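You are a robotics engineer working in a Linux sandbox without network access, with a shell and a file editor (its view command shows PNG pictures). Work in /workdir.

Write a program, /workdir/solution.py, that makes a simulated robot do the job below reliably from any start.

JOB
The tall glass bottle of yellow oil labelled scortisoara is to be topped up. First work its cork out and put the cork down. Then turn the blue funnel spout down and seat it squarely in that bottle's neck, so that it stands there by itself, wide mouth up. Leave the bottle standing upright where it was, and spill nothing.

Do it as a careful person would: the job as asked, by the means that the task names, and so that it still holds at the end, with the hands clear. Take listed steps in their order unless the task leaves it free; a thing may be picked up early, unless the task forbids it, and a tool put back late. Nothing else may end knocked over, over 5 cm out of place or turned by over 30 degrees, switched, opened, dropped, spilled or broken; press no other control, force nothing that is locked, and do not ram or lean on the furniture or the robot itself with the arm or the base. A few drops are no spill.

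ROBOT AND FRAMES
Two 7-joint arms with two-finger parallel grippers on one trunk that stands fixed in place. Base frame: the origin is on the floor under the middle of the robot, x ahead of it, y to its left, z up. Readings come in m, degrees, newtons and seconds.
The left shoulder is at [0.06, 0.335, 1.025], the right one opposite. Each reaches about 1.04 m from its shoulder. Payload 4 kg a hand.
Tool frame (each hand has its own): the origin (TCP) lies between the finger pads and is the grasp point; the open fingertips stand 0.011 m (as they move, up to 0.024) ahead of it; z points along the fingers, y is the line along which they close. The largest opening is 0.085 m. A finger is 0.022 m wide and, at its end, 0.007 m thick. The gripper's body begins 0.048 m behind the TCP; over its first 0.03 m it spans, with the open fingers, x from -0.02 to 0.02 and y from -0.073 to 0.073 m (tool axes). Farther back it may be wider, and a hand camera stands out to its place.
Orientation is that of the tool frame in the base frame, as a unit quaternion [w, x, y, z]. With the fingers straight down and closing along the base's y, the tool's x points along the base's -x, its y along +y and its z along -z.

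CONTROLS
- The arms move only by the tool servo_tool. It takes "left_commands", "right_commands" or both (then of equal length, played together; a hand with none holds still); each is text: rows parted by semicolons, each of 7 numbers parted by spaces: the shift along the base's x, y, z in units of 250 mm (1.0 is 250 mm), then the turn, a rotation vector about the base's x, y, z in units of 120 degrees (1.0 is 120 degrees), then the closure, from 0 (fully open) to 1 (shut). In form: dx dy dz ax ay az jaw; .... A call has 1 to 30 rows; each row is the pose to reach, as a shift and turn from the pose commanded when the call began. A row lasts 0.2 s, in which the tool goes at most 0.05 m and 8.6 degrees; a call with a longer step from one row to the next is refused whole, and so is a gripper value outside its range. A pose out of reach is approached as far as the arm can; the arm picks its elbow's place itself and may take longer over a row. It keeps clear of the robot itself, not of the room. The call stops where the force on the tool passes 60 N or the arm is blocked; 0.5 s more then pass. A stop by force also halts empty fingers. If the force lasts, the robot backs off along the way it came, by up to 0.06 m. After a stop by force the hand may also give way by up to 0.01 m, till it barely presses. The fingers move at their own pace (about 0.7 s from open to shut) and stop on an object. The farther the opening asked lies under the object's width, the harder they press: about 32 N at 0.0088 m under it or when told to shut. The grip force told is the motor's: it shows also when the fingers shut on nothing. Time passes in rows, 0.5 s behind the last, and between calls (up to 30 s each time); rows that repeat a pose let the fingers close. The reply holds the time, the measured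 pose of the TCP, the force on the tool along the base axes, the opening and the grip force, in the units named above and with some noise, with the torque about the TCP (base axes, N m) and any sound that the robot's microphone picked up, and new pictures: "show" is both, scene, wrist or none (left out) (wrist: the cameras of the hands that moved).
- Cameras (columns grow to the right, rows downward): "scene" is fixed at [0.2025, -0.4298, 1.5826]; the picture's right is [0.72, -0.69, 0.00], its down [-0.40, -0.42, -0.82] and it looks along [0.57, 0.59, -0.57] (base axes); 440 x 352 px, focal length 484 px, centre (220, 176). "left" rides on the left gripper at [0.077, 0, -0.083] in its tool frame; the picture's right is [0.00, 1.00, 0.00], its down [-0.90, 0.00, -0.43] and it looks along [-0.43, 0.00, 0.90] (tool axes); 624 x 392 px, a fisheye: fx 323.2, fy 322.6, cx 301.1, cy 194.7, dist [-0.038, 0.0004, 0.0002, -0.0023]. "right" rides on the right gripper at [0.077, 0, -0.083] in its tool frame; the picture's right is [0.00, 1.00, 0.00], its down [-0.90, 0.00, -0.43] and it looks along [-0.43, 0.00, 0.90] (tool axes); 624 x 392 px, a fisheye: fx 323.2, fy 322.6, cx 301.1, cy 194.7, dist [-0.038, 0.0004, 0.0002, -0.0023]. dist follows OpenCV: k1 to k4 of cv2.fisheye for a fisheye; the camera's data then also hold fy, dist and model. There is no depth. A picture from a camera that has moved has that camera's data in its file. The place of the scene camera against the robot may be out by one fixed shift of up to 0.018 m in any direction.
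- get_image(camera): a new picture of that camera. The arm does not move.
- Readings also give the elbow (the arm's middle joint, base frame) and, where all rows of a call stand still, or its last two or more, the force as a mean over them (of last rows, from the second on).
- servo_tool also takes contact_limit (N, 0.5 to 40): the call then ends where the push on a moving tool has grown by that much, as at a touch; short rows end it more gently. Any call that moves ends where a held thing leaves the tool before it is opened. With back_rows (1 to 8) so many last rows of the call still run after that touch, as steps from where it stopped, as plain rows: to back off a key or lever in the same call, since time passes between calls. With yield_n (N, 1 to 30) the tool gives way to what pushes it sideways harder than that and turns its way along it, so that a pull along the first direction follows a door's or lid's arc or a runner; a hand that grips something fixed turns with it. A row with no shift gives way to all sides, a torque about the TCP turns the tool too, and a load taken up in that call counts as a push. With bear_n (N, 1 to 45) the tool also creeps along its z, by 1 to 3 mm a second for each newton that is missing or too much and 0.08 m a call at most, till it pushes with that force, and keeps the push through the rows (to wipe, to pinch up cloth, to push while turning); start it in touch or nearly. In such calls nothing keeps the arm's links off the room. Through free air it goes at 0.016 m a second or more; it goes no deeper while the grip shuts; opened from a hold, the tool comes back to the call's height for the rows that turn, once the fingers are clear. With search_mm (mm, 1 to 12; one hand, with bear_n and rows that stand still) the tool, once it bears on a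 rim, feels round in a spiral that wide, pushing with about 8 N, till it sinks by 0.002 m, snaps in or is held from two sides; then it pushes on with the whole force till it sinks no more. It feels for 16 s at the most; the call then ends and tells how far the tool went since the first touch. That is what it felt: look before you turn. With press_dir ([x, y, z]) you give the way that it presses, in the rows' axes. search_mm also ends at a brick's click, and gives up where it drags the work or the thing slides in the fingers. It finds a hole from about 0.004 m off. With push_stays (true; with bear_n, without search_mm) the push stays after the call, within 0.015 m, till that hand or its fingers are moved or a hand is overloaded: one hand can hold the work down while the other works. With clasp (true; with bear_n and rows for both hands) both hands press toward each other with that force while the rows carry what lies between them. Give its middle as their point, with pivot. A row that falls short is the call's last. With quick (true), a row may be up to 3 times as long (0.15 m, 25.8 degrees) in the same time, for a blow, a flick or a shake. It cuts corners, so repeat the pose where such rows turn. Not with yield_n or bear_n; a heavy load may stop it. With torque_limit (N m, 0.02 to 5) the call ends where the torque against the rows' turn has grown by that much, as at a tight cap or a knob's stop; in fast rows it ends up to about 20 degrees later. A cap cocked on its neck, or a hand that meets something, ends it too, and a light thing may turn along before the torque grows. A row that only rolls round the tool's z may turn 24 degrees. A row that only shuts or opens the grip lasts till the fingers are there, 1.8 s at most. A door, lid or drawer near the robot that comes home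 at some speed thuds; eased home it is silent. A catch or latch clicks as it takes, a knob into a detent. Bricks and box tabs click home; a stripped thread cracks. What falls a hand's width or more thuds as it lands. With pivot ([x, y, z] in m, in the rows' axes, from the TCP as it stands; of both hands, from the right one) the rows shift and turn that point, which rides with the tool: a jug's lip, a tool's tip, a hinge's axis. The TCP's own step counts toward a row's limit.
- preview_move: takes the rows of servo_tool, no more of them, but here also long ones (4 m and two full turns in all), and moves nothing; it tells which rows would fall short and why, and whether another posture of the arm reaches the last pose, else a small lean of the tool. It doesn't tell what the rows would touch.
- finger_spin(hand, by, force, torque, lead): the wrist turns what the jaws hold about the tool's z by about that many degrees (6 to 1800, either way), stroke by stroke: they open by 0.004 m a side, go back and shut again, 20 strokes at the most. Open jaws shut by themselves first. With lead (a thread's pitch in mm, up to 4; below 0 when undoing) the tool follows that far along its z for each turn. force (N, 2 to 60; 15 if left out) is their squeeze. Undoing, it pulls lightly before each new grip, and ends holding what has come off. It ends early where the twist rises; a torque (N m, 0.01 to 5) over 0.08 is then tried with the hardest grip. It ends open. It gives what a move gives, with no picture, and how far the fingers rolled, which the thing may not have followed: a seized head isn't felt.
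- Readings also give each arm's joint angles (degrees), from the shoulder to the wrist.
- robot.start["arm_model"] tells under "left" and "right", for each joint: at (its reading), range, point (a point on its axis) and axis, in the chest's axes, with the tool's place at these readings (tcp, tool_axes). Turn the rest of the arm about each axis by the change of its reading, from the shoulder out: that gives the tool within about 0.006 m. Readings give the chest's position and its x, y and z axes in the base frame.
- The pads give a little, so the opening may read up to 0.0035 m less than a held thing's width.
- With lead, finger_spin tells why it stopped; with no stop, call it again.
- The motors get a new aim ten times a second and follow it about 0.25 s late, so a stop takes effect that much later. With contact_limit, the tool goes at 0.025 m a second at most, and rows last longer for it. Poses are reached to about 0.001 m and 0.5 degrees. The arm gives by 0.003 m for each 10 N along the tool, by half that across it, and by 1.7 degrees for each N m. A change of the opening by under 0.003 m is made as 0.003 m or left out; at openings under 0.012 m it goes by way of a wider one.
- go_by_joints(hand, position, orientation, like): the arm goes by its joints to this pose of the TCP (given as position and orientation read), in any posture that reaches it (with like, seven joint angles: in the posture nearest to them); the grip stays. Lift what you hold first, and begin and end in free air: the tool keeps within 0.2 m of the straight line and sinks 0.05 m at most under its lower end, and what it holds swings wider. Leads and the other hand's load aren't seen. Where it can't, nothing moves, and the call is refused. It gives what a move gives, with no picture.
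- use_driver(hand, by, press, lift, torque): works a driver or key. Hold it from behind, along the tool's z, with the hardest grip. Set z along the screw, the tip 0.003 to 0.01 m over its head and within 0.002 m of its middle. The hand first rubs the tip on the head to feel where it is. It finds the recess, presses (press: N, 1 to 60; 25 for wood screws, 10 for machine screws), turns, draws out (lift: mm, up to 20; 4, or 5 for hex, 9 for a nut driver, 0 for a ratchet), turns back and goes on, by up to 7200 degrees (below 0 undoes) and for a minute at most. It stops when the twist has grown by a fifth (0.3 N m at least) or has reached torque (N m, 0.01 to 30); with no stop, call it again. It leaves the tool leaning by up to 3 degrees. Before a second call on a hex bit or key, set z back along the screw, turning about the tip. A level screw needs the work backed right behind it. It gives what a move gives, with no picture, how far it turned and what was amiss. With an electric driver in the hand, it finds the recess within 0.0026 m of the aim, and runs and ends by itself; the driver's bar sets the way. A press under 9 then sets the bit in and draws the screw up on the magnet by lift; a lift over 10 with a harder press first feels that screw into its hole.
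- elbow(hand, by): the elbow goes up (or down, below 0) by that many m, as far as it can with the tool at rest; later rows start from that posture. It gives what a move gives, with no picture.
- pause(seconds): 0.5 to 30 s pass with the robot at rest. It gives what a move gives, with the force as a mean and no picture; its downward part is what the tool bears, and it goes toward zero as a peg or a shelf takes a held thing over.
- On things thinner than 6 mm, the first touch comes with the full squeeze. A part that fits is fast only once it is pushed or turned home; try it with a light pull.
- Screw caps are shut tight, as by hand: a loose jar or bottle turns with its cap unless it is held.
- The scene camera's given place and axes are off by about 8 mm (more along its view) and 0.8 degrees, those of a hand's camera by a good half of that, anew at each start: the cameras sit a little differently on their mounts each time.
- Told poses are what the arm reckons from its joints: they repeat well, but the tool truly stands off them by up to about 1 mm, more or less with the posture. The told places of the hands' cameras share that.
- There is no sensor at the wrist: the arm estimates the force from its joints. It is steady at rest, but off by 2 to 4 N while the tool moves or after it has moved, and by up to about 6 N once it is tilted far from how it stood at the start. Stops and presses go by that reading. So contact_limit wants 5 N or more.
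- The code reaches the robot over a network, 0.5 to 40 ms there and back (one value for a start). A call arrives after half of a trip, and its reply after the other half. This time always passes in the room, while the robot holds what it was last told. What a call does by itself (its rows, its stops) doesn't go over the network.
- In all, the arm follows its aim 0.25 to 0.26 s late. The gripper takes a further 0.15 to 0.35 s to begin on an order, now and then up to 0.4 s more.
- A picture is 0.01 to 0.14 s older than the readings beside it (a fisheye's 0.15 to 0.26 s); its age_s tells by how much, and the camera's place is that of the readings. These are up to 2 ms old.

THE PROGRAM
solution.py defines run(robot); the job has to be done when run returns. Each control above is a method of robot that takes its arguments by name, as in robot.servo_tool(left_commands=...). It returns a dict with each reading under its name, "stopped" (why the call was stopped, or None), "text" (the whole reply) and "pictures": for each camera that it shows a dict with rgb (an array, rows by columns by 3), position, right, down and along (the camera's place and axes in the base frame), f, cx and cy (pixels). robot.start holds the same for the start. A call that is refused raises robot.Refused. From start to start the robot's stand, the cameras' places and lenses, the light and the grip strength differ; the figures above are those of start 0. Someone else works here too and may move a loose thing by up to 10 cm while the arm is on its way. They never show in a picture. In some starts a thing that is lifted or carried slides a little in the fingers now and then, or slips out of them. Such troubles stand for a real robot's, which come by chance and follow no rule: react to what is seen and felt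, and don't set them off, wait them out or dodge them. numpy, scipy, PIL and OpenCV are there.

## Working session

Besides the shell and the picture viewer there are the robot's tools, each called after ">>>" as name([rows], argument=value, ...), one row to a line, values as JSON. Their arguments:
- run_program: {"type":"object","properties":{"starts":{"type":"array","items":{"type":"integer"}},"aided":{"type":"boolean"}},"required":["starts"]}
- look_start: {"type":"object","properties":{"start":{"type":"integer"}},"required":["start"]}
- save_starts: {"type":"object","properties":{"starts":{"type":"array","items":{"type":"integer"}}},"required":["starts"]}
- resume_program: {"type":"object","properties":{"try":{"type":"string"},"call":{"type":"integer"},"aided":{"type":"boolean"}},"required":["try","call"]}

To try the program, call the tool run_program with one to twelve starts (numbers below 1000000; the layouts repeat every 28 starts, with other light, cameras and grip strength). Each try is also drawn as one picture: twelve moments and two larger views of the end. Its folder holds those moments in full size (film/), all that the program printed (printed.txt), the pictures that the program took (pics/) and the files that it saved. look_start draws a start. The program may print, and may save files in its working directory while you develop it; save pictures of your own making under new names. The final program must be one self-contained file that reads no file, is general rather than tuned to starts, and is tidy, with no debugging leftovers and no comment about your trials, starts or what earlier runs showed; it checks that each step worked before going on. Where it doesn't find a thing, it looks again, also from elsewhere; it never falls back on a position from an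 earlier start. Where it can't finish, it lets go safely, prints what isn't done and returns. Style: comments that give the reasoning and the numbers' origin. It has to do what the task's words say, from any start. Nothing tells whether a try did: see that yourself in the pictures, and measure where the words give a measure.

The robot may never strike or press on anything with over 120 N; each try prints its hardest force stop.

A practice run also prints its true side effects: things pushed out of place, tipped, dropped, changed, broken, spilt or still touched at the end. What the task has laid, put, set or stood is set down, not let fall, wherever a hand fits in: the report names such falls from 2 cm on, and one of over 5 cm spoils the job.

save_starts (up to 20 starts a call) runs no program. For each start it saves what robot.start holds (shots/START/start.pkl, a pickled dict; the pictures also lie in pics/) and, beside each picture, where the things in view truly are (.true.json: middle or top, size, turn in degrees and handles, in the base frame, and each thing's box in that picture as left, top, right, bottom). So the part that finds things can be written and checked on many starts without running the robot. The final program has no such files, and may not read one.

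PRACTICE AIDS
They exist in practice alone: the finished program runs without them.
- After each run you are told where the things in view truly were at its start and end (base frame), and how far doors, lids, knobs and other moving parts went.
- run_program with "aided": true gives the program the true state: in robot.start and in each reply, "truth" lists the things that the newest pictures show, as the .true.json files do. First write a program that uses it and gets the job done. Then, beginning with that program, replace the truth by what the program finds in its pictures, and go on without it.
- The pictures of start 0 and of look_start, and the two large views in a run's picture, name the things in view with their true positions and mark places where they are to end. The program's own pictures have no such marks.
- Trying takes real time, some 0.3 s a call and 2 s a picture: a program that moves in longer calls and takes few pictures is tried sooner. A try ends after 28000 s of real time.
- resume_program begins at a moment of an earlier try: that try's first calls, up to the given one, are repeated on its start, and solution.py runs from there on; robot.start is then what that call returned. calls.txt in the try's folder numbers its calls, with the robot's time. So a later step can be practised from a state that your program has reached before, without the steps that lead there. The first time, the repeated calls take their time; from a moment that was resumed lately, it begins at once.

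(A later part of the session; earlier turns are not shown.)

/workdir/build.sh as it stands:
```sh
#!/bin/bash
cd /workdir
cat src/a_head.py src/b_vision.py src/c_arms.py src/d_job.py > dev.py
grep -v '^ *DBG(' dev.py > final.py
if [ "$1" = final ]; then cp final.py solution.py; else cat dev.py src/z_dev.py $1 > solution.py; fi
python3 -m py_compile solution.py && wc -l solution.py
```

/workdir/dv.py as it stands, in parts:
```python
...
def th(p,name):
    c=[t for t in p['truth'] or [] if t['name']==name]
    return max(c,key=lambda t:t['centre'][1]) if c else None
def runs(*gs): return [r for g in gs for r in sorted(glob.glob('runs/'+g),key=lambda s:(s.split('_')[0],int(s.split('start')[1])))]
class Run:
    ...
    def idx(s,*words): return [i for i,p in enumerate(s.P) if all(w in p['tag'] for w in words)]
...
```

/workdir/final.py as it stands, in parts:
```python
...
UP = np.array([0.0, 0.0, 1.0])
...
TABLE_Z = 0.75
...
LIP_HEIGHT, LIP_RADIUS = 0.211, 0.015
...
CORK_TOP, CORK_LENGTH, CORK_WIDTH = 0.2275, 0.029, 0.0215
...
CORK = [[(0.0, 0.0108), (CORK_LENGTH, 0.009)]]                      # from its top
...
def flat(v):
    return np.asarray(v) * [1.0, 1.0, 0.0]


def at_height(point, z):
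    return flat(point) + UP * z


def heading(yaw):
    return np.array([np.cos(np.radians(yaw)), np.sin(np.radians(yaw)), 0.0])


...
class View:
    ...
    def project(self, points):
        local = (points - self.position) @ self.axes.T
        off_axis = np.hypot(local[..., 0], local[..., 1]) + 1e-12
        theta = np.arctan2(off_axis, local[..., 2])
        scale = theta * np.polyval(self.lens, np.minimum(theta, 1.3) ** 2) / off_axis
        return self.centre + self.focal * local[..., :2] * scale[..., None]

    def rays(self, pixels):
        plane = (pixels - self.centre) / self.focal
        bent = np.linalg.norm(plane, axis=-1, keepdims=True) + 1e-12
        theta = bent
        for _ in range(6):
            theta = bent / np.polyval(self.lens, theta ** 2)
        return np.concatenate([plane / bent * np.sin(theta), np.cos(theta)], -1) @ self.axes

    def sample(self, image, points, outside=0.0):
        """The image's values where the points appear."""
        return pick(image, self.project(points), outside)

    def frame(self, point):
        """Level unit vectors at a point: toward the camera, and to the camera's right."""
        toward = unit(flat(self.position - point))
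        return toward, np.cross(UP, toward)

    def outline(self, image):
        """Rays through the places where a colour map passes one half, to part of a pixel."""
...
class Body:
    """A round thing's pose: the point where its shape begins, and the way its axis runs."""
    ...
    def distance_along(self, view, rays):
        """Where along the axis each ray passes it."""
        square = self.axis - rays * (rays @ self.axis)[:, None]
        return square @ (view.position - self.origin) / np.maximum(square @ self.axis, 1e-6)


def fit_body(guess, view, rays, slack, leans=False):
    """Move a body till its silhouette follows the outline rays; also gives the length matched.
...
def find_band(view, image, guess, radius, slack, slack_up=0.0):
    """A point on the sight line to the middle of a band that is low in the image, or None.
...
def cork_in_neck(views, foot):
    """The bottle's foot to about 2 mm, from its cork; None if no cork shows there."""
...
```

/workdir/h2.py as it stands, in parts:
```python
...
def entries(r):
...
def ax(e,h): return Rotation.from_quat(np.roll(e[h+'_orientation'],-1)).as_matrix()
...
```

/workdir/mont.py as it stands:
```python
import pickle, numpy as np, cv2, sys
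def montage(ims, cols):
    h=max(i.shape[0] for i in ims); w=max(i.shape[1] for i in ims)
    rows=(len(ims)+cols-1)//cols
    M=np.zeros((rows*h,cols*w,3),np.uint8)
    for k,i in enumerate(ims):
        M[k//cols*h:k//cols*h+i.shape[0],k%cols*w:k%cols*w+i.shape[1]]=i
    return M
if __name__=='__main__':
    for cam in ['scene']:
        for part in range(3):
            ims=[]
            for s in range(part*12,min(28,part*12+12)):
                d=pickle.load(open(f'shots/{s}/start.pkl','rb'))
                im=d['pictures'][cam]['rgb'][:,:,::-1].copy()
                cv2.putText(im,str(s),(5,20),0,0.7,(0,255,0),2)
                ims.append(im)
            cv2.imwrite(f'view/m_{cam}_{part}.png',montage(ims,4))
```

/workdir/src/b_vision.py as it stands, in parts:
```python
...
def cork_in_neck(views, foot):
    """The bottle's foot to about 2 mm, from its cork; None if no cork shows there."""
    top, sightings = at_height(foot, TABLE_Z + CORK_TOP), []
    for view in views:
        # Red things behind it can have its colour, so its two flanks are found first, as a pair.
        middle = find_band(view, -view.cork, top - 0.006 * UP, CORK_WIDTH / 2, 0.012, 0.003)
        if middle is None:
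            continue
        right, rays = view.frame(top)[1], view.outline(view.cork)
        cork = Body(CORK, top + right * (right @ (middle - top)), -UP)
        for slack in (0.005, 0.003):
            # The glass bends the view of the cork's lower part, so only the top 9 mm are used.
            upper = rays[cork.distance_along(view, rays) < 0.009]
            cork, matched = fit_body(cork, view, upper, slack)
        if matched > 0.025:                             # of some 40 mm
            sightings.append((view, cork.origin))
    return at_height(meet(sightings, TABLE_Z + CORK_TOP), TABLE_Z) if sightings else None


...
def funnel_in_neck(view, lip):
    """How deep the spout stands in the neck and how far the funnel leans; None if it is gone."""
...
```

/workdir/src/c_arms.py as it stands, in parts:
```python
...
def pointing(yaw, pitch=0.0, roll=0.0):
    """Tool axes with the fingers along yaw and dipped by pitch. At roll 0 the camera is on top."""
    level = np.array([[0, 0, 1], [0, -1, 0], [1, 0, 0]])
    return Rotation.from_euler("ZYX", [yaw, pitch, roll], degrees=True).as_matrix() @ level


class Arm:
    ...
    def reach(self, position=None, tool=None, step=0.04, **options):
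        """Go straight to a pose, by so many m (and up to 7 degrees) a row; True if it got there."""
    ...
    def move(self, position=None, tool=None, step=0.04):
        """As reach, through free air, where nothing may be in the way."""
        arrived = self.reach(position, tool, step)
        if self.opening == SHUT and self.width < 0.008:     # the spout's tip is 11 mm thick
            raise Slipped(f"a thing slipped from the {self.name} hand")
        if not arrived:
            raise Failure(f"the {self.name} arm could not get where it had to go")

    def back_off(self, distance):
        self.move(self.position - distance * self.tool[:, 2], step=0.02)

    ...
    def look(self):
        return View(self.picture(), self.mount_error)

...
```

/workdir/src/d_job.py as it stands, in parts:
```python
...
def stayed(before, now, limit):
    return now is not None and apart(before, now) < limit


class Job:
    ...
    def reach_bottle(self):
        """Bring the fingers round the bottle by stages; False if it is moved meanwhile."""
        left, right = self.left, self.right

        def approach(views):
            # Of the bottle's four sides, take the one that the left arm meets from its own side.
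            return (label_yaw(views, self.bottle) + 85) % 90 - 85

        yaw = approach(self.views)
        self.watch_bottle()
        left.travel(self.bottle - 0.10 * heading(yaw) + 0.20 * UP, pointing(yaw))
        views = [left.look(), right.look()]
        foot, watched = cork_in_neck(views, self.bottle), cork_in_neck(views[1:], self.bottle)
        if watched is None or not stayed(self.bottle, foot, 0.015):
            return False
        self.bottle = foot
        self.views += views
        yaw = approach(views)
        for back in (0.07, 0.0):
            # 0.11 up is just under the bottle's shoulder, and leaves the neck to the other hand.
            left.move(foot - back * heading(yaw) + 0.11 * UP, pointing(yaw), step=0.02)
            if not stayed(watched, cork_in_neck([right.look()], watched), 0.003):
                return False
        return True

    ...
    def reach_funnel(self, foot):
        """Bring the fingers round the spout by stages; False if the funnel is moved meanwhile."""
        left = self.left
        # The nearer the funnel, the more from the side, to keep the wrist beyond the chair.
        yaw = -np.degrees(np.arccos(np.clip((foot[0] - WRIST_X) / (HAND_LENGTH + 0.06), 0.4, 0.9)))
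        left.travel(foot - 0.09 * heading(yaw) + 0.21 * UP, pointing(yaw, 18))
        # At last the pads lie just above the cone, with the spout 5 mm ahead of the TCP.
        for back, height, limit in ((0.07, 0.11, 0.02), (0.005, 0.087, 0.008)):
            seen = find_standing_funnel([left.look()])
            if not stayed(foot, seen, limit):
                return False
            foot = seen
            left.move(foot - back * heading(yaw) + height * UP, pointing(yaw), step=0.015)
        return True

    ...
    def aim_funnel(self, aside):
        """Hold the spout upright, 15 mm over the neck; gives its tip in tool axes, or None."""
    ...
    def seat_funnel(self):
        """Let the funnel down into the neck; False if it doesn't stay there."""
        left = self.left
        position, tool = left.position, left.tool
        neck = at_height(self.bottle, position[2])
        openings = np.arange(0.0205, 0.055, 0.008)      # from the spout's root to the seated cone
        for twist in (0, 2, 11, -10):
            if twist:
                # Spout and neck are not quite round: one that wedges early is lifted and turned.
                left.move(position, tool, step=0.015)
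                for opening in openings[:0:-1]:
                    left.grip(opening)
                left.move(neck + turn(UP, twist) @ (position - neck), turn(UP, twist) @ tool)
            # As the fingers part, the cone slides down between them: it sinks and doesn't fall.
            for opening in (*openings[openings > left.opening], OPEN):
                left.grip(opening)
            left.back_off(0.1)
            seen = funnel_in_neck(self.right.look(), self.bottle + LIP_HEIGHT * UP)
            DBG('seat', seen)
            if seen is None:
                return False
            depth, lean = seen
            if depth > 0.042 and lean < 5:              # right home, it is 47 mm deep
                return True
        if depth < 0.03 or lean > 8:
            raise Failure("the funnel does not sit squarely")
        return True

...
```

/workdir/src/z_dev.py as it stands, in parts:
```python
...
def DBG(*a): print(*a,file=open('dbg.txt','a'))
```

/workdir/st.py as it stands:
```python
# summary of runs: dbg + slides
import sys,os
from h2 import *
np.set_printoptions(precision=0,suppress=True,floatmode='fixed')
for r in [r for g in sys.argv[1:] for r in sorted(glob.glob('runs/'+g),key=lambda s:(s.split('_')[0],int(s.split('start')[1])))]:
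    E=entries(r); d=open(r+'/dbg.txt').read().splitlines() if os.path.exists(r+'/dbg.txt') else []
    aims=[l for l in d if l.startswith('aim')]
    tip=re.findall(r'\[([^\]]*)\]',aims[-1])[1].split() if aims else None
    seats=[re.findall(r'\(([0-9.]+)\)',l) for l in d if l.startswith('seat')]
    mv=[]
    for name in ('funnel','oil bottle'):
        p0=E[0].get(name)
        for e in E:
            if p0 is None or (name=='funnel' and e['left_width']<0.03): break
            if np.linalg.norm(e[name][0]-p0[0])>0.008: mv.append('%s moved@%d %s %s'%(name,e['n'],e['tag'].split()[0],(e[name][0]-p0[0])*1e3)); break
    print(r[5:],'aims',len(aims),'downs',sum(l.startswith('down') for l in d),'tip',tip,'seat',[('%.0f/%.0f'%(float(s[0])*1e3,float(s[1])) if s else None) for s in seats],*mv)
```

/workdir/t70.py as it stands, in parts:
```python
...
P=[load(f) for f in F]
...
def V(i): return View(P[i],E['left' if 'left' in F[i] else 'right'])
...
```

View /workdir/view/v.png

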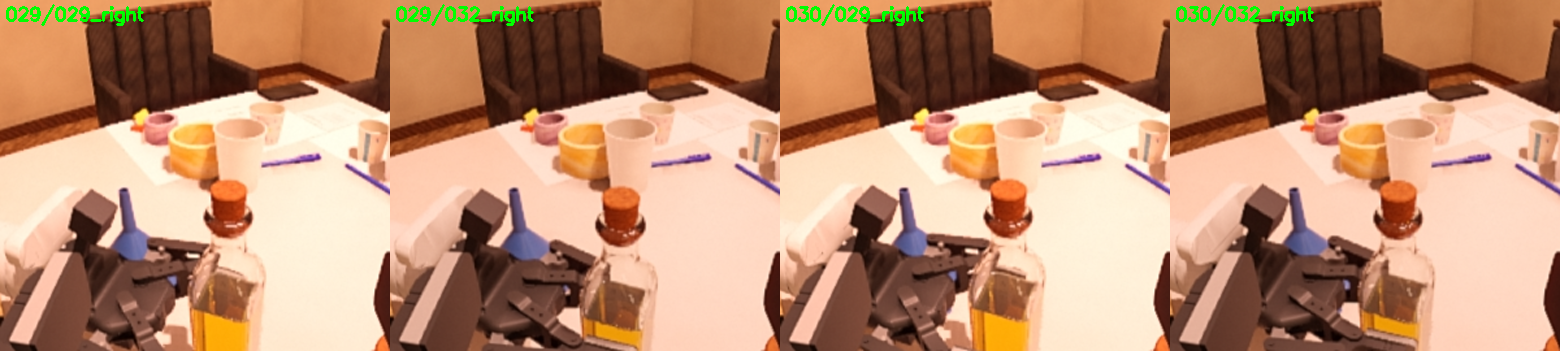

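```bash
cd /workdir && cat > t70b.py <<'EOF'
exec(open('t70.py').read().split('ims=[]')[0].replace('print(','(lambda *a:0)('))
rng=np.random.default_rng(0)
v=V(4); bad=None
for k in range(14):
    seed=b+flat(rng.normal(0,.0006,3)); f=cork_in_neck([v],seed)
    m=find_band(v,-v.cork,at_height(seed,TABLE_Z+CORK_TOP)-0.006*UP,CORK_WIDTH/2,.012,.003)
    print((seed-true)*1e3,'band',None if m is None else (m-true-CORK_TOP*UP)*1e3,'fit',None if f is None else (f-true)*1e3)
im=P[4]['rgb'][:,:,::-1].copy(); k=3
im=cv2.resize(im,None,fx=k,fy=k,interpolation=cv2.INTER_CUBIC); m=cv2.resize(cv2.cvtColor(np.uint8(v.cork*255),cv2.COLOR_GRAY2BGR),None,fx=k,fy=k)
c=np.int32(v.project(true+CORK_TOP*UP)*k); y0=max(c[1]-120,0)
cv2.imwrite('view/v.png',montage([x[y0:y0+330,c[0]-220:c[0]+220] for x in (im,m)],2))
EOF
python3 t70b.py
```

```text
[-0.3 -1.0  0.0] band [ 0.6 -1.4 -3.1] fit [ 0.0 -0.9  0.0]
[-0.3 -1.2  0.0] band [ 0.8 -1.5 -3.1] fit [ 0.0 -0.9  0.0]
[ 0.4 -0.3  0.0] band [ 0.5 -1.3 -3.1] fit [  2.0 -14.9   0.0]
[-1.2 -1.3  0.0] band [ 0.5 -1.2 -3.1] fit [  2.0 -14.9   0.0]
[-1.8 -1.0  0.0] band [ 0.1 -0.8 -3.1] fit [  2.0 -14.8   0.0]
[-0.8 -1.2  0.0] band [ 0.6 -1.3 -3.1] fit [-0.0 -0.9  0.0]
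[-0.2 -0.3  0.0] band [ 0.3 -1.0 -3.1] fit [  2.0 -14.8   0.0]
[ 0.4 -1.3  0.0] band [ 1.0 -1.9 -3.1] fit [ 0.0 -0.9  0.0]
[ 0.1 -0.8  0.0] band [ 0.6 -1.6 -3.1] fit [  2.0 -14.9   0.0]
[-1.0 -1.2  0.0] band [ 0.5 -1.3 -3.1] fit [  2.0 -14.9   0.0]
[-1.0 -1.0  0.0] band [ 0.4 -1.1 -3.1] fit [-0.0 -0.9  0.0]
[-0.1 -0.8  0.0] band [ 0.5 -1.4 -3.1] fit [  2.0 -14.9   0.0]
[-0.8 -1.0  0.0] band [ 0.5 -1.2 -3.1] fit [-0.0 -0.9  0.0]
[ 0.5 -1.7  0.0] band [ 1.1 -2.3 -3.1] fit [ 0.1 -1.0  0.0]
```

View /workdir/view/v.png

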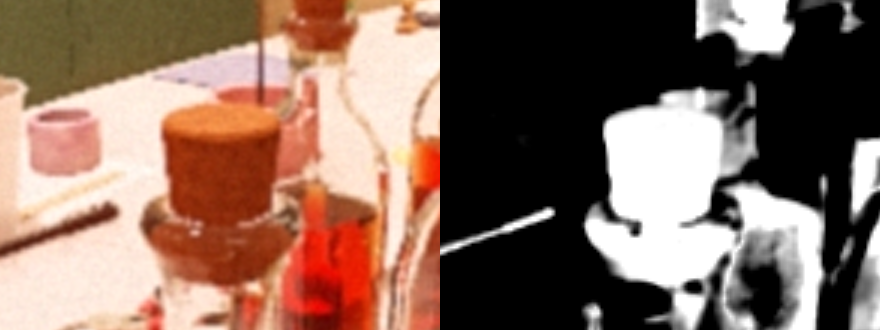

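```bash
cd /workdir && cat > tcork.py <<'EOF'
from dv import *
from multiprocessing import Pool
def one(r):
    out=[]; R=Run(r); rng=np.random.default_rng(1)
    true=at_height(np.array(th(R.P[0],'oil bottle')['centre']),TABLE_Z)
    for i in R.idx('search<hold_bottle')[:2]+R.idx('reach_bottle')[:2]+R.idx('pull_cork')[1:2]:
        v=R.V(i); rays=v.outline(v.cork)
        t=th(R.P[i],'oil bottle'); t=true if t is None or abs(t['centre'][1]-true[1])>.05 else at_height(np.array(t['centre']),TABLE_Z)
        for k in range(3):
            top=at_height(t+flat(rng.normal(0,.0015,3)),TABLE_Z+CORK_TOP)
            m=find_band(v,-v.cork,top-0.006*UP,CORK_WIDTH/2,.012,.003)
            tag=R.P[i]['tag'].split()[1][:6]+R.P[i]['cam'][0]
            if m is None: out.append((r,tag,np.nan,np.nan,0)); continue
            right=v.frame(top)[1]; c=Body(CORK,top+right*(right@(m-top)),-UP)
            for sl in (.005,.003):
                c,mt=fit_body(c,v,rays[c.distance_along(v,rays)<.009],sl)
            out.append((r,tag,right@(m-t)*1e3,right@(c.origin-t)*1e3,mt*1e3))
    return out
with Pool(6) as p: A=sum(p.map(one,runs('01[5-8]_*','030_*')),[])
for tag in sorted({a[1] for a in A}):
    X=np.array([a[2:] for a in A if a[1]==tag]); ok=X[:,2]>25; d=np.abs(X[:,0]-X[:,1])
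    print(tag,len(X),'noband',np.isnan(X[:,0]).sum(),'unmatched',(~ok).sum(),'|band| max %.1f'%np.nanmax(np.abs(X[:,0])),'|fit| max %.1f'%np.abs(X[ok,1]).max(),'diff pct',np.percentile(d[ok],[50,95,99,100]),'n>2.5',(d[ok]>2.5).sum())
for a in A:
    if a[4]>25 and abs(a[2]-a[3])>2.0: print(a[0],a[1],np.round(a[2:],1))
EOF
nproc; OMP_NUM_THREADS=1 timeout 560 python3 tcork.py 2>&1 | tail -30
```

```text
2
pull_cr 147 noband 0 unmatched 0 |band| max 2.2 |fit| max 2.2 diff pct [ 0.1  0.2  0.2  0.2] n>2.5 0
reach_l 147 noband 0 unmatched 0 |band| max 3.4 |fit| max 3.4 diff pct [ 0.2  0.7  1.7  1.8] n>2.5 0
reach_r 147 noband 0 unmatched 0 |band| max 2.7 |fit| max 2.2 diff pct [ 0.2  0.7  0.9  0.9] n>2.5 0
searchl 147 noband 0 unmatched 7 |band| max 6.8 |fit| max 6.0 diff pct [ 0.5  1.3  1.4  1.4] n>2.5 0
searchr 147 noband 0 unmatched 5 |band| max 4.9 |fit| max 6.6 diff pct [ 1.1  2.3  2.3  2.4] n>2.5 0
runs/016_start33 searchr [-1.8  0.2 30.0]
runs/016_start38 searchr [  3.1   5.4  27.3]
runs/016_start38 searchr [  3.0   5.4  27.3]
runs/016_start38 searchr [  3.1   5.4  27.3]
runs/017_start44 searchr [-1.7  0.6 27.5]
runs/017_start44 searchr [-1.6  0.6 27.4]
runs/017_start44 searchr [-1.7  0.6 27.5]
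runs/017_start46 searchr [  0.3   2.6  25.5]
runs/017_start46 searchr [ 0.4 -1.9 25.4]
runs/017_start46 searchr [  0.3   2.6  25.5]
```

```bash
cd /workdir && python3 - <<'EOF'
def sub(p,pairs):
    s=open(p).read()
    for a,b in pairs:
        assert s.count(a)==1,(p,a,s.count(a))
        s=s.replace(a,b)
    open(p,'w').write(s)
sub('src/b_vision.py',[
('''        if matched > 0.025:                             # of some 40 mm
''','''        # Some 40 mm can be matched. A fit that has left the flanks has followed something else.
        if matched > 0.025 and abs(right @ (cork.origin - middle)) < 0.003:
''')])
sub('src/c_arms.py',[
('''    def back_off(self, distance):''','''    def approach(self, position, tool):
        """Go slowly up to a thing that may have been moved into the way; False at a touch."""
        return self.reach(position, tool, step=0.015, contact_limit=10)

    def back_off(self, distance):''')])
sub('src/d_job.py',[
('''            left.move(foot - back * heading(yaw) + 0.11 * UP, pointing(yaw), step=0.02)
            if not stayed(watched, cork_in_neck([right.look()], watched), 0.003):
''','''            if not (left.approach(foot - back * heading(yaw) + 0.11 * UP, pointing(yaw))
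                    and stayed(watched, cork_in_neck([right.look()], watched), 0.003)):
'''),
('''            if not stayed(foot, seen, limit):
                return False
            foot = seen
            left.move(foot - back * heading(yaw) + height * UP, pointing(yaw), step=0.015)
''','''            if not (stayed(foot, seen, limit)
                    and left.approach(seen - back * heading(yaw) + height * UP, pointing(yaw))):
                return False
            foot = seen
'''),
('''        neck = at_height(self.bottle, position[2])
''','''        neck, lip = at_height(self.bottle, position[2]), self.bottle + LIP_HEIGHT * UP
'''),
('''            seen = funnel_in_neck(self.right.look(), self.bottle + LIP_HEIGHT * UP)
            DBG('seat', seen)
''','''            seen = funnel_in_neck(self.right.look(), lip) or funnel_in_neck(left.look(), lip)
            DBG('seat', seen)
            DBG('left', funnel_in_neck(left.look(), lip))
'''),
])
EOF
python3 t70b.py | cut -d' ' -f1-30 | sed 's/.*fit/fit/' | sort | uniq -c; ./build.sh
```

```text
      7 fit None
      3 fit [ 0.0 -0.9  0.0]
      1 fit [ 0.1 -1.0  0.0]
      3 fit [-0.0 -0.9  0.0]
1059 solution.py
```

>>> run_program(starts=[11,34,70,78], aided=true)

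```text
start 11: the program ran to its end; ended at 138 s after 92 calls; force stops 0; side effects: none; picture: runs/031_start11/film.png
truly, at the start (base frame, m): oil bottle middle [0.889, -0.038, 0.855], turned -52.0 degrees; funnel middle [0.88, 0.14, 0.812], turned -90.0 degrees
truly, at the end (base frame, m): oil bottle middle [0.89, -0.039, 0.855], turned -51.0 degrees; funnel middle [0.895, -0.03, 0.976], turned 54.0 degrees; cork middle [0.883, -0.176, 0.964], turned -16.0 degrees; cork middle [0.884, -0.253, 0.963], turned -1.0 degrees; cork middle [0.889, -0.331, 0.965], turned -36.0 degrees; cork middle [0.97, -0.216, 0.968], turned -15.0 degrees; cork middle [0.95, -0.336, 0.966], turned -35.0 degrees; oil bottle middle [0.883, -0.176, 0.856], turned -16.0 degrees; oil bottle middle [0.884, -0.253, 0.855], turned -1.0 degrees; cork middle [0.785, -0.088, 0.764], turned -51.0 degrees; oil bottle middle [0.889, -0.331, 0.856], turned -36.0 degrees; oil bottle middle [0.97, -0.216, 0.858], turned -15.0 degrees; oil bottle middle [0.95, -0.336, 0.857], turned -35.0 degrees; tare button middle [0.829, -0.469, 0.769], slid to -0.0 (shut 0.0, open 0.001); pliers handle middle [1.071, -0.327, 0.762], turned to -0.0 degrees (shut 0.0, open 7.0); pliers middle [1.11, -0.325, 0.761], turned 60.0 degrees
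truly, parts that move: pliers handle turns from 0 (shut) to 7 (open) degrees: -0 at the start, -0 to -0 on the way, -0 at the end; tare button slides from 0 (shut) to 1 (open) mm: -0 at the start, -0 to -0 on the way, -0 at the end; scale power button slides from 0 (shut) to 1 (open) mm: -0 at the start, -0 to -0 on the way, -0 at the end

start 34: the program ran to its end; ended at 156 s after 107 calls; force stops 0; side effects: none; picture: runs/031_start34/film.png
truly, at the start (base frame, m): oil bottle middle [0.889, -0.088, 0.855], turned -52.0 degrees; funnel middle [0.88, 0.09, 0.812], turned -90.0 degrees
truly, at the end (base frame, m): oil bottle middle [0.888, -0.089, 0.855], turned -49.0 degrees; funnel middle [0.893, -0.081, 0.976], turned 56.0 degrees; cork middle [0.883, -0.226, 0.964], turned -16.0 degrees; cork middle [0.884, -0.303, 0.963], turned -1.0 degrees; cork middle [0.889, -0.381, 0.965], turned -36.0 degrees; cork middle [0.97, -0.266, 0.968], turned -15.0 degrees; cork middle [0.95, -0.386, 0.966], turned -35.0 degrees; oil bottle middle [0.883, -0.226, 0.856], turned -16.0 degrees; oil bottle middle [0.884, -0.303, 0.855], turned -1.0 degrees; cork middle [0.782, -0.141, 0.764], turned -69.0 degrees; oil bottle middle [0.889, -0.381, 0.856], turned -36.0 degrees; oil bottle middle [0.97, -0.266, 0.858], turned -15.0 degrees; oil bottle middle [0.95, -0.386, 0.857], turned -35.0 degrees; tare button middle [0.829, -0.519, 0.769], slid to -0.0 (shut 0.0, open 0.001); scale power button middle [0.926, -0.506, 0.769], slid to -0.0 (shut 0.0, open 0.001); pliers handle middle [1.071, -0.377, 0.762], turned to -0.0 degrees (shut 0.0, open 7.0)
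truly, parts that move: pliers handle turns from 0 (shut) to 7 (open) degrees: -0 at the start, -0 to -0 on the way, -0 at the end; tare button slides from 0 (shut) to 1 (open) mm: -0 at the start, -0 to -0 on the way, -0 at the end; scale power button slides from 0 (shut) to 1 (open) mm: -0 at the start, -0 to -0 on the way, -0 at the end

start 70: the program ran to its end; ended at 140 s after 97 calls; force stops 0; side effects: none; picture: runs/031_start70/film.png
truly, at the start (base frame, m): oil bottle middle [0.889, 0.012, 0.855], turned -52.0 degrees; funnel middle [0.88, 0.19, 0.812], turned -90.0 degrees
truly, at the end (base frame, m): oil bottle middle [0.888, 0.011, 0.855], turned -51.0 degrees; funnel middle [0.894, 0.019, 0.976], turned 54.0 degrees; cork middle [0.883, -0.126, 0.964], turned -16.0 degrees; cork middle [0.884, -0.203, 0.963], turned -1.0 degrees; cork middle [0.889, -0.281, 0.965], turned -36.0 degrees; cork middle [0.97, -0.166, 0.968], turned -15.0 degrees; cork middle [0.95, -0.286, 0.966], turned -35.0 degrees; oil bottle middle [0.883, -0.126, 0.856], turned -16.0 degrees; oil bottle middle [0.884, -0.203, 0.855], turned -1.0 degrees; cork middle [0.783, -0.039, 0.764], turned -67.0 degrees; oil bottle middle [0.889, -0.281, 0.856], turned -36.0 degrees; oil bottle middle [0.97, -0.166, 0.858], turned -15.0 degrees; oil bottle middle [0.95, -0.286, 0.857], turned -35.0 degrees; tare button middle [0.829, -0.419, 0.769], slid to -0.0 (shut 0.0, open 0.001); pliers handle middle [1.071, -0.277, 0.762], turned to -0.0 degrees (shut 0.0, open 7.0); pliers middle [1.11, -0.275, 0.761], turned 60.0 degrees
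truly, parts that move: tare button slides from 0 (shut) to 1 (open) mm: -0 at the start, -0 to -0 on the way, -0 at the end; pliers handle turns from 0 (shut) to 7 (open) degrees: -0 at the start, -0 to -0 on the way, -0 at the end; scale power button slides from 0 (shut) to 1 (open) mm: -0 at the start, -0 to -0 on the way, -0 at the end

start 78: the program ran to its end; ended at 159 s after 107 calls; force stops 0; side effects: none; picture: runs/031_start78/film.png
truly, at the start (base frame, m): oil bottle middle [0.889, 0.012, 0.855], turned -52.0 degrees; funnel middle [0.88, 0.19, 0.812], turned -90.0 degrees
truly, at the end (base frame, m): oil bottle middle [0.89, 0.011, 0.855], turned -48.0 degrees; funnel middle [0.895, 0.019, 0.976], turned 58.0 degrees; cork middle [0.883, -0.126, 0.964], turned -16.0 degrees; cork middle [0.884, -0.203, 0.963], turned -1.0 degrees; cork middle [0.889, -0.281, 0.965], turned -36.0 degrees; cork middle [0.97, -0.166, 0.968], turned -15.0 degrees; cork middle [0.95, -0.286, 0.966], turned -35.0 degrees; oil bottle middle [0.883, -0.126, 0.856], turned -16.0 degrees; oil bottle middle [0.884, -0.203, 0.855], turned -1.0 degrees; cork middle [0.784, -0.039, 0.764], turned -48.0 degrees; oil bottle middle [0.889, -0.281, 0.856], turned -36.0 degrees; oil bottle middle [0.97, -0.166, 0.858], turned -15.0 degrees; oil bottle middle [0.95, -0.286, 0.857], turned -35.0 degrees; tare button middle [0.829, -0.419, 0.769], slid to -0.0 (shut 0.0, open 0.001); pliers handle middle [1.071, -0.277, 0.762], turned to -0.0 degrees (shut 0.0, open 7.0); pliers middle [1.11, -0.275, 0.761], turned 60.0 degrees
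truly, parts that move: tare button slides from 0 (shut) to 1 (open) mm: -0 at the start, -0 to -0 on the way, -0 at the end; pliers handle turns from 0 (shut) to 7 (open) degrees: -0 at the start, -0 to -0 on the way, -0 at the end; scale power button slides from 0 (shut) to 1 (open) mm: -0 at the start, -0 to -0 on the way, -0 at the end
```

```bash
cd /workdir && python3 st.py '031_*'; grep -h -e seat -e left runs/031_*/dbg.txt | sed 's/np.float64//g' | cut -c1-70; cat runs/031_*/printed.txt; python3 - <<'EOF'
import sys; sys.path.insert(0,'/workdir')
from dv import *
for r in runs('031_*'):
    R=Run(r)
    for i in R.idx('put_cork_down'):
        v=R.V(i); b=np.array(th(R.P[0],'oil bottle')['centre']); spot=at_height(b+0.12*heading(205),TABLE_Z)
        off=np.mgrid[-0.03:0.031:0.003, -0.03:0.031:0.003, 0.009:0.01].reshape(3, -1).T
        print(r,[(v.sample(v.cork,spot+d+off)>.9).mean().round(3) for d in ([0,0,0],[0,0.055,0],[0,-0.055,0])])
EOF
```

```text
031_start11 aims 1 downs 1 tip ['40.8', '0.1', '6.'] seat ['47/2']
031_start34 aims 1 downs 1 tip ['34.7', '2.2', '4.8'] seat ['38/1', '45/2']
031_start70 aims 2 downs 1 tip ['36.2', '1.8', '3.1'] seat ['47/3']
031_start78 aims 1 downs 1 tip ['42.6', '3.1', '6.7'] seat ['37/3', '46/2']
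seat ((0.04726084768822747), (2.3190427948840444))
left ((0.049168756963663074), (1.6604389131464834))
seat ((0.03839970228757972), (1.4898588492397515))
left ((0.039505929124597494), (0.5422372669766001))
seat ((0.045349020194467515), (2.4561663810456116))
left ((0.046898450056136354), (1.2762904278619815))
seat ((0.046538754114253233), (2.6940286289793827))
left ((0.04993981803895897), (1.7070847100211903))
seat ((0.037332098815375914), (3.2751527128705358))
left ((0.04325199978814409), (1.673392996715674))
seat ((0.04612196751561548), (1.7620163723918323))
left ((0.04848207400118598), (2.249120686615714))
runs/031_start11 [np.float64(0.141), np.float64(0.0), np.float64(0.009)]
runs/031_start34 [np.float64(0.147), np.float64(0.0), np.float64(0.007)]
runs/031_start70 [np.float64(0.154), np.float64(0.0), np.float64(0.018)]
runs/031_start78 [np.float64(0.143), np.float64(0.0), np.float64(0.007)]
```

```bash
cd /workdir && sed -i "/DBG('left'/d" src/d_job.py && ./build.sh final && awk 'length>100' solution.py; grep -n -i -w -E "start [0-9]+|starts|trial|trials|try|tries|run|runs|debug|DBG|truth|open\(" solution.py; sed -n '/^    # The funnel ---/,$p' solution.py
```

```text
1016 solution.py
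38:TRIES = 5                           # of any one step
199:    """A round thing's pose: the point where its shape begins, and the way its axis runs."""
558:        """Run through (position, tool axes) poses; False if the hand was stopped or fell short."""
607:        for _ in range(TRIES):
720:        for _ in range(TRIES):
770:        for _ in range(TRIES):
830:        for _ in range(2 * TRIES):
852:        for _ in range(TRIES):
902:        for _ in range(TRIES):
918:        for _ in range(TRIES):
940:        for attempt in range(TRIES):
1002:def run(robot):
1007:    try:
1013:    try:
    # The funnel ------------------------------------------------------------------------------

    def place_funnel(self):
        """Seat the funnel. If it slides too far in the fingers, stand it down and take it anew."""
        self.right.travel(*lookout(self.right, 0))
        self.release_bottle()
        for _ in range(2 * TRIES):
            with suppress(Slipped):
                self.take_funnel()
                if self.has_funnel():
                    self.turn_funnel_over()
                    if self.insert_spout() and self.seat_funnel():
                        return
                if self.left.holds(SPOUT_WIDTH):
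                    self.put_funnel_back()
            self.right.travel(*lookout(self.right, 0))
        raise Failure("the spout did not go into the neck")

    def has_funnel(self):
        """Whether the funnel is in the hand, with enough of its spout free to go into the neck.

        The spout tapers: the fingers have closed by 1.5 mm once it has slid by 14 mm.
        """
        return self.left.holds(SPOUT_WIDTH) and self.left.width > self.spout_width - 0.0015

    def take_funnel(self):
        """Take the standing funnel by the root of its spout, with level fingers, and lift it."""
        left = self.left
        for _ in range(TRIES):
            left.opening = OPEN
            left.travel(*lookout(left, 0))
            if self.reach_funnel(self.search("the funnel", find_standing_funnel, left, self.right)):
                left.grip(SHUT)
                self.funnel_grip, self.spout_width = (left.position, left.tool), left.width
                if left.holds(SPOUT_WIDTH):
                    left.move(at_height(left.position, TABLE_Z + 0.17), step=0.015)
                    return
                left.grip(OPEN)
        raise Failure("the funnel could not be picked up")

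    def reach_funnel(self, foot):
        """Bring the fingers round the spout by stages; False if the funnel is moved meanwhile."""
        left = self.left
        # The nearer the funnel, the more from the side, to keep the wrist beyond the chair.
        yaw = -np.degrees(np.arccos(np.clip((foot[0] - WRIST_X) / (HAND_LENGTH + 0.06), 0.4, 0.9)))
        left.travel(foot - 0.09 * heading(yaw) + 0.21 * UP, pointing(yaw, 18))
        # At last the pads lie just above the cone, with the spout 5 mm ahead of the TCP.
        for back, height, limit in ((0.07, 0.11, 0.02), (0.005, 0.087, 0.008)):
            seen = find_standing_funnel([left.look()])
            if not (stayed(foot, seen, limit)
                    and left.approach(seen - back * heading(yaw) + height * UP, pointing(yaw))):
                return False
            foot = seen
        return True

    def turn_funnel_over(self):
        """Roll the held funnel over, so far from the bottle that its sweep of 0.11 m clears it."""
        left = self.left
        beside = at_height(self.bottle + 0.19 * heading(93), TABLE_Z + 0.17)
        if left.upside_down():                          # it may be over the bottle
            left.travel(beside, pointing(FUNNEL_YAW, 0, 180))
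        else:
            left.move(beside, pointing(FUNNEL_YAW), step=0.02)
        left.roll_over()

    def put_funnel_back(self):
        """Stand the held funnel on its mouth where it was taken from."""
        left = self.left
        position, tool = self.funnel_grip
        if left.upside_down():
            self.turn_funnel_over()
        left.move(at_height(position, TABLE_Z + 0.17), tool, step=0.02)
        left.set_down(position - 0.005 * UP, 0.035)     # it may have slid down by most of its spout
        left.grip(OPEN)
        left.back_off(0.06)

    def find_neck(self, afresh):
        """See from close by that the open bottle is where it was let go, or find its new place."""
        for _ in range(TRIES):
            self.watch_bottle()
            foot = open_neck([self.right.look()], self.bottle)
            if stayed(self.bottle, foot, 0.02 if afresh else 0.009):
                self.bottle = foot if afresh else self.bottle
                return
            self.bottle, afresh = self.search("the open bottle", open_bottle, self.right), True
        raise Failure("the bottle's neck was not found")

    def aim_funnel(self, aside):
        """Hold the spout upright, 15 mm over the neck; gives its tip in tool axes, or None."""
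        left, right = self.left, self.right
        lip = self.bottle + LIP_HEIGHT * UP
        # The tip and the axis as gripped. The funnel may have slid since, so the pictures decide.
        tip, axis = np.array([0.038, 0.0, 0.005]), np.array([-1.0, 0.0, 0.0])
        left.travel(lip + 0.018 * UP - left.tool @ tip, left.tool)
        for _ in range(TRIES):
            views = [left.look(), right.look()]
            held = Body(FUNNEL, left.tcp + left.axes @ tip, left.axes @ axis)
            seen = spout_over_neck(*views, held, lip) if self.has_funnel() else None
            if seen is None:
                return None
            funnel, lip = seen
            self.bottle = at_height(lip, TABLE_Z)
            tip, axis = (funnel.origin - left.tcp) @ left.axes, funnel.axis @ left.axes
            aim, lean = lip + aside + 0.015 * UP, angle_between(funnel.axis, UP)
            # The lean is seen to a degree, and the neck takes up 3.
            upright = turn(unit(np.cross(funnel.axis, UP)), lean) if lean > 2.5 else np.eye(3)
            left.move(aim - upright @ left.axes @ tip, upright @ left.tool, step=0.01)
            # The spout has 1.8 mm of play in the neck; a step smaller than that needs no new look.
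            if apart(aim, funnel.origin) < 0.0015 and lean <= 2.5:
                return tip
        return None

    def insert_spout(self):
        """Lower the spout into the neck as far as the fingers allow; False if it won't go in."""
        left = self.left
        tip, blind = None, 0
        for attempt in range(TRIES):
            if blind == 2 or not self.has_funnel():
                break
            if tip is None:
                self.find_neck(afresh=attempt > 0)
            # After a second miss, aim a little to one side and then to the others.
            tip = self.aim_funnel(0.001 * heading(120 * attempt) * (attempt > 1))
            if tip is None:
                blind += 1
                continue
            if tip[0] < 0.026:                          # it has slid too far to reach into the neck
                break
            hover = left.position
            # The fingers, 11 mm under the TCP, stop 7 mm short of the lip, twice the arm's error:
            # one that rested on the lip would drag the bottle over as it opens.
            left.reach(at_height(hover, TABLE_Z + LIP_HEIGHT + 0.018), step=0.004, contact_limit=5)
            depth = TABLE_Z + LIP_HEIGHT - (left.tcp + left.axes @ tip)[2]
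            if depth > 0.006:
                return True
            left.move(hover, step=0.01)                 # the tip has met the lip
        return False

    def seat_funnel(self):
        """Let the funnel down into the neck; False if it doesn't stay there."""
        left = self.left
        position, tool = left.position, left.tool
        neck, lip = at_height(self.bottle, position[2]), self.bottle + LIP_HEIGHT * UP
        openings = np.arange(0.0205, 0.055, 0.008)      # from the spout's root to the seated cone
        for twist in (0, 2, 11, -10):
            if twist:
                # Spout and neck are not quite round: one that wedges early is lifted and turned.
                left.move(position, tool, step=0.015)
                for opening in openings[:0:-1]:
                    left.grip(opening)
                left.move(neck + turn(UP, twist) @ (position - neck), turn(UP, twist) @ tool)
            # As the fingers part, the cone slides down between them: it sinks and doesn't fall.
            for opening in (*openings[openings > left.opening], OPEN):
                left.grip(opening)
            left.back_off(0.1)
            seen = funnel_in_neck(self.right.look(), lip) or funnel_in_neck(left.look(), lip)
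            if seen is None:
                return False
            depth, lean = seen
            if depth > 0.042 and lean < 5:              # right home, it is 47 mm deep
                return True
        if depth < 0.03 or lean > 8:
            raise Failure("the funnel does not sit squarely")
        return True

    # The end ---------------------------------------------------------------------------------

    def let_go(self):
        """Set down whatever is still carried, open both hands and draw them back."""
        if self.cork_is_out and self.right.holds(CORK_WIDTH):
            self.put_cork_down()
        if self.left.holds(SPOUT_WIDTH):
            self.put_funnel_back()
        for arm in (self.right, self.left):
            arm.grip(OPEN)
            arm.back_off(0.05)


def run(robot):
    job = Job(robot)
    steps = [("looking over the table", job.get_ready), ("steadying the bottle", job.hold_bottle),
             ("working the cork out", job.pull_cork), ("putting the cork down", job.put_cork_down),
             ("seating the funnel", job.place_funnel)]
    try:
        while steps:
            steps[0][1]()
            steps.pop(0)
    except (Failure, robot.Refused) as trouble:
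        print(f"Not done, as {trouble}:", ", ".join(name for name, _ in steps))
    try:
        job.let_go()
    except (Failure, robot.Refused) as trouble:
        print("The hands are not clear:", trouble)
```

```bash
cd /workdir && cat > twd.py <<'EOF'
from h2 import *
from collections import Counter
C=Counter()
for r in sorted(glob.glob('runs/01[6-8]_*')+glob.glob('runs/02[378]_*')+glob.glob('runs/03[01]_*')):
    E=entries(r); last=None
    for e in E:
        if 'aim_funnel' in e['tag'] and 'get_image left' in e['tag']: last=e
        if e['tag'].startswith('insert_spout') and last is not None:
            d=round((e['left_width']-last['left_width'])*1e3,1); C[float(d)]+=1
            v=[(x['funnel'][0]-x['left_position'])@ax(x,'left')*1e3 for x in (last,e)]
            if d<-0.15 or np.linalg.norm(v[1]-v[0])>2.5: print(r[5:],'dw',d,'moved',(v[1]-v[0]).round(0),last['funnel'][2],e['funnel'][2],'z',e['left_position'][2])
            last=None
print(C)
EOF
python3 twd.py
```

```text
017_start44 dw -0.3 moved [-0.  0. -2.] 180 180 z 0.9903
Counter({0.0: 48, -0.3: 1})
```

```bash
cd /workdir && python3 - <<'EOF'
def sub(p,pairs):
    s=open(p).read()
    for a,b in pairs:
        assert s.count(a)==1,(p,a,s.count(a))
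        s=s.replace(a,b)
    open(p,'w').write(s)
sub('src/d_job.py',[
('''        """Hold the spout upright, 15 mm over the neck; gives its tip in tool axes, or None."""
''','''        """Hold the spout upright, 15 mm over the neck.

        Gives its tip in the tool's axes and the fingers' width as that was seen, or None.
        """
'''),
('''            views = [left.look(), right.look()]
            held = Body''','''            views, width = [left.look(), right.look()], left.width
            held = Body'''),
('''                return tip
''','''                return tip, width
'''),
('''        tip, blind = None, 0
''','''        aimed, blind = None, 0
'''),
('''            if tip is None:
                self.find_neck''','''            if aimed is None:
                self.find_neck'''),
('''            tip = self.aim_funnel(0.001 * heading(120 * attempt) * (attempt > 1))
            if tip is None:
                blind += 1
                continue
''','''            aimed = self.aim_funnel(0.001 * heading(120 * attempt) * (attempt > 1))
            if aimed is None:
                blind += 1
                continue
            tip, width = aimed
'''),
('''            if depth > 0.006:
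                return True
            left.move(hover, step=0.01)                 # the tip has met the lip
''','''            # Fingers that have closed further tell of a slide, which spoils the aim.
            if depth > 0.006 and left.width > width - 0.0002:
                return True
            left.move(hover, step=0.01)
'''),
])
EOF
./build.sh final; awk 'length>100' solution.py; cp solution.py cand2.py
```

```text
1021 solution.py
```

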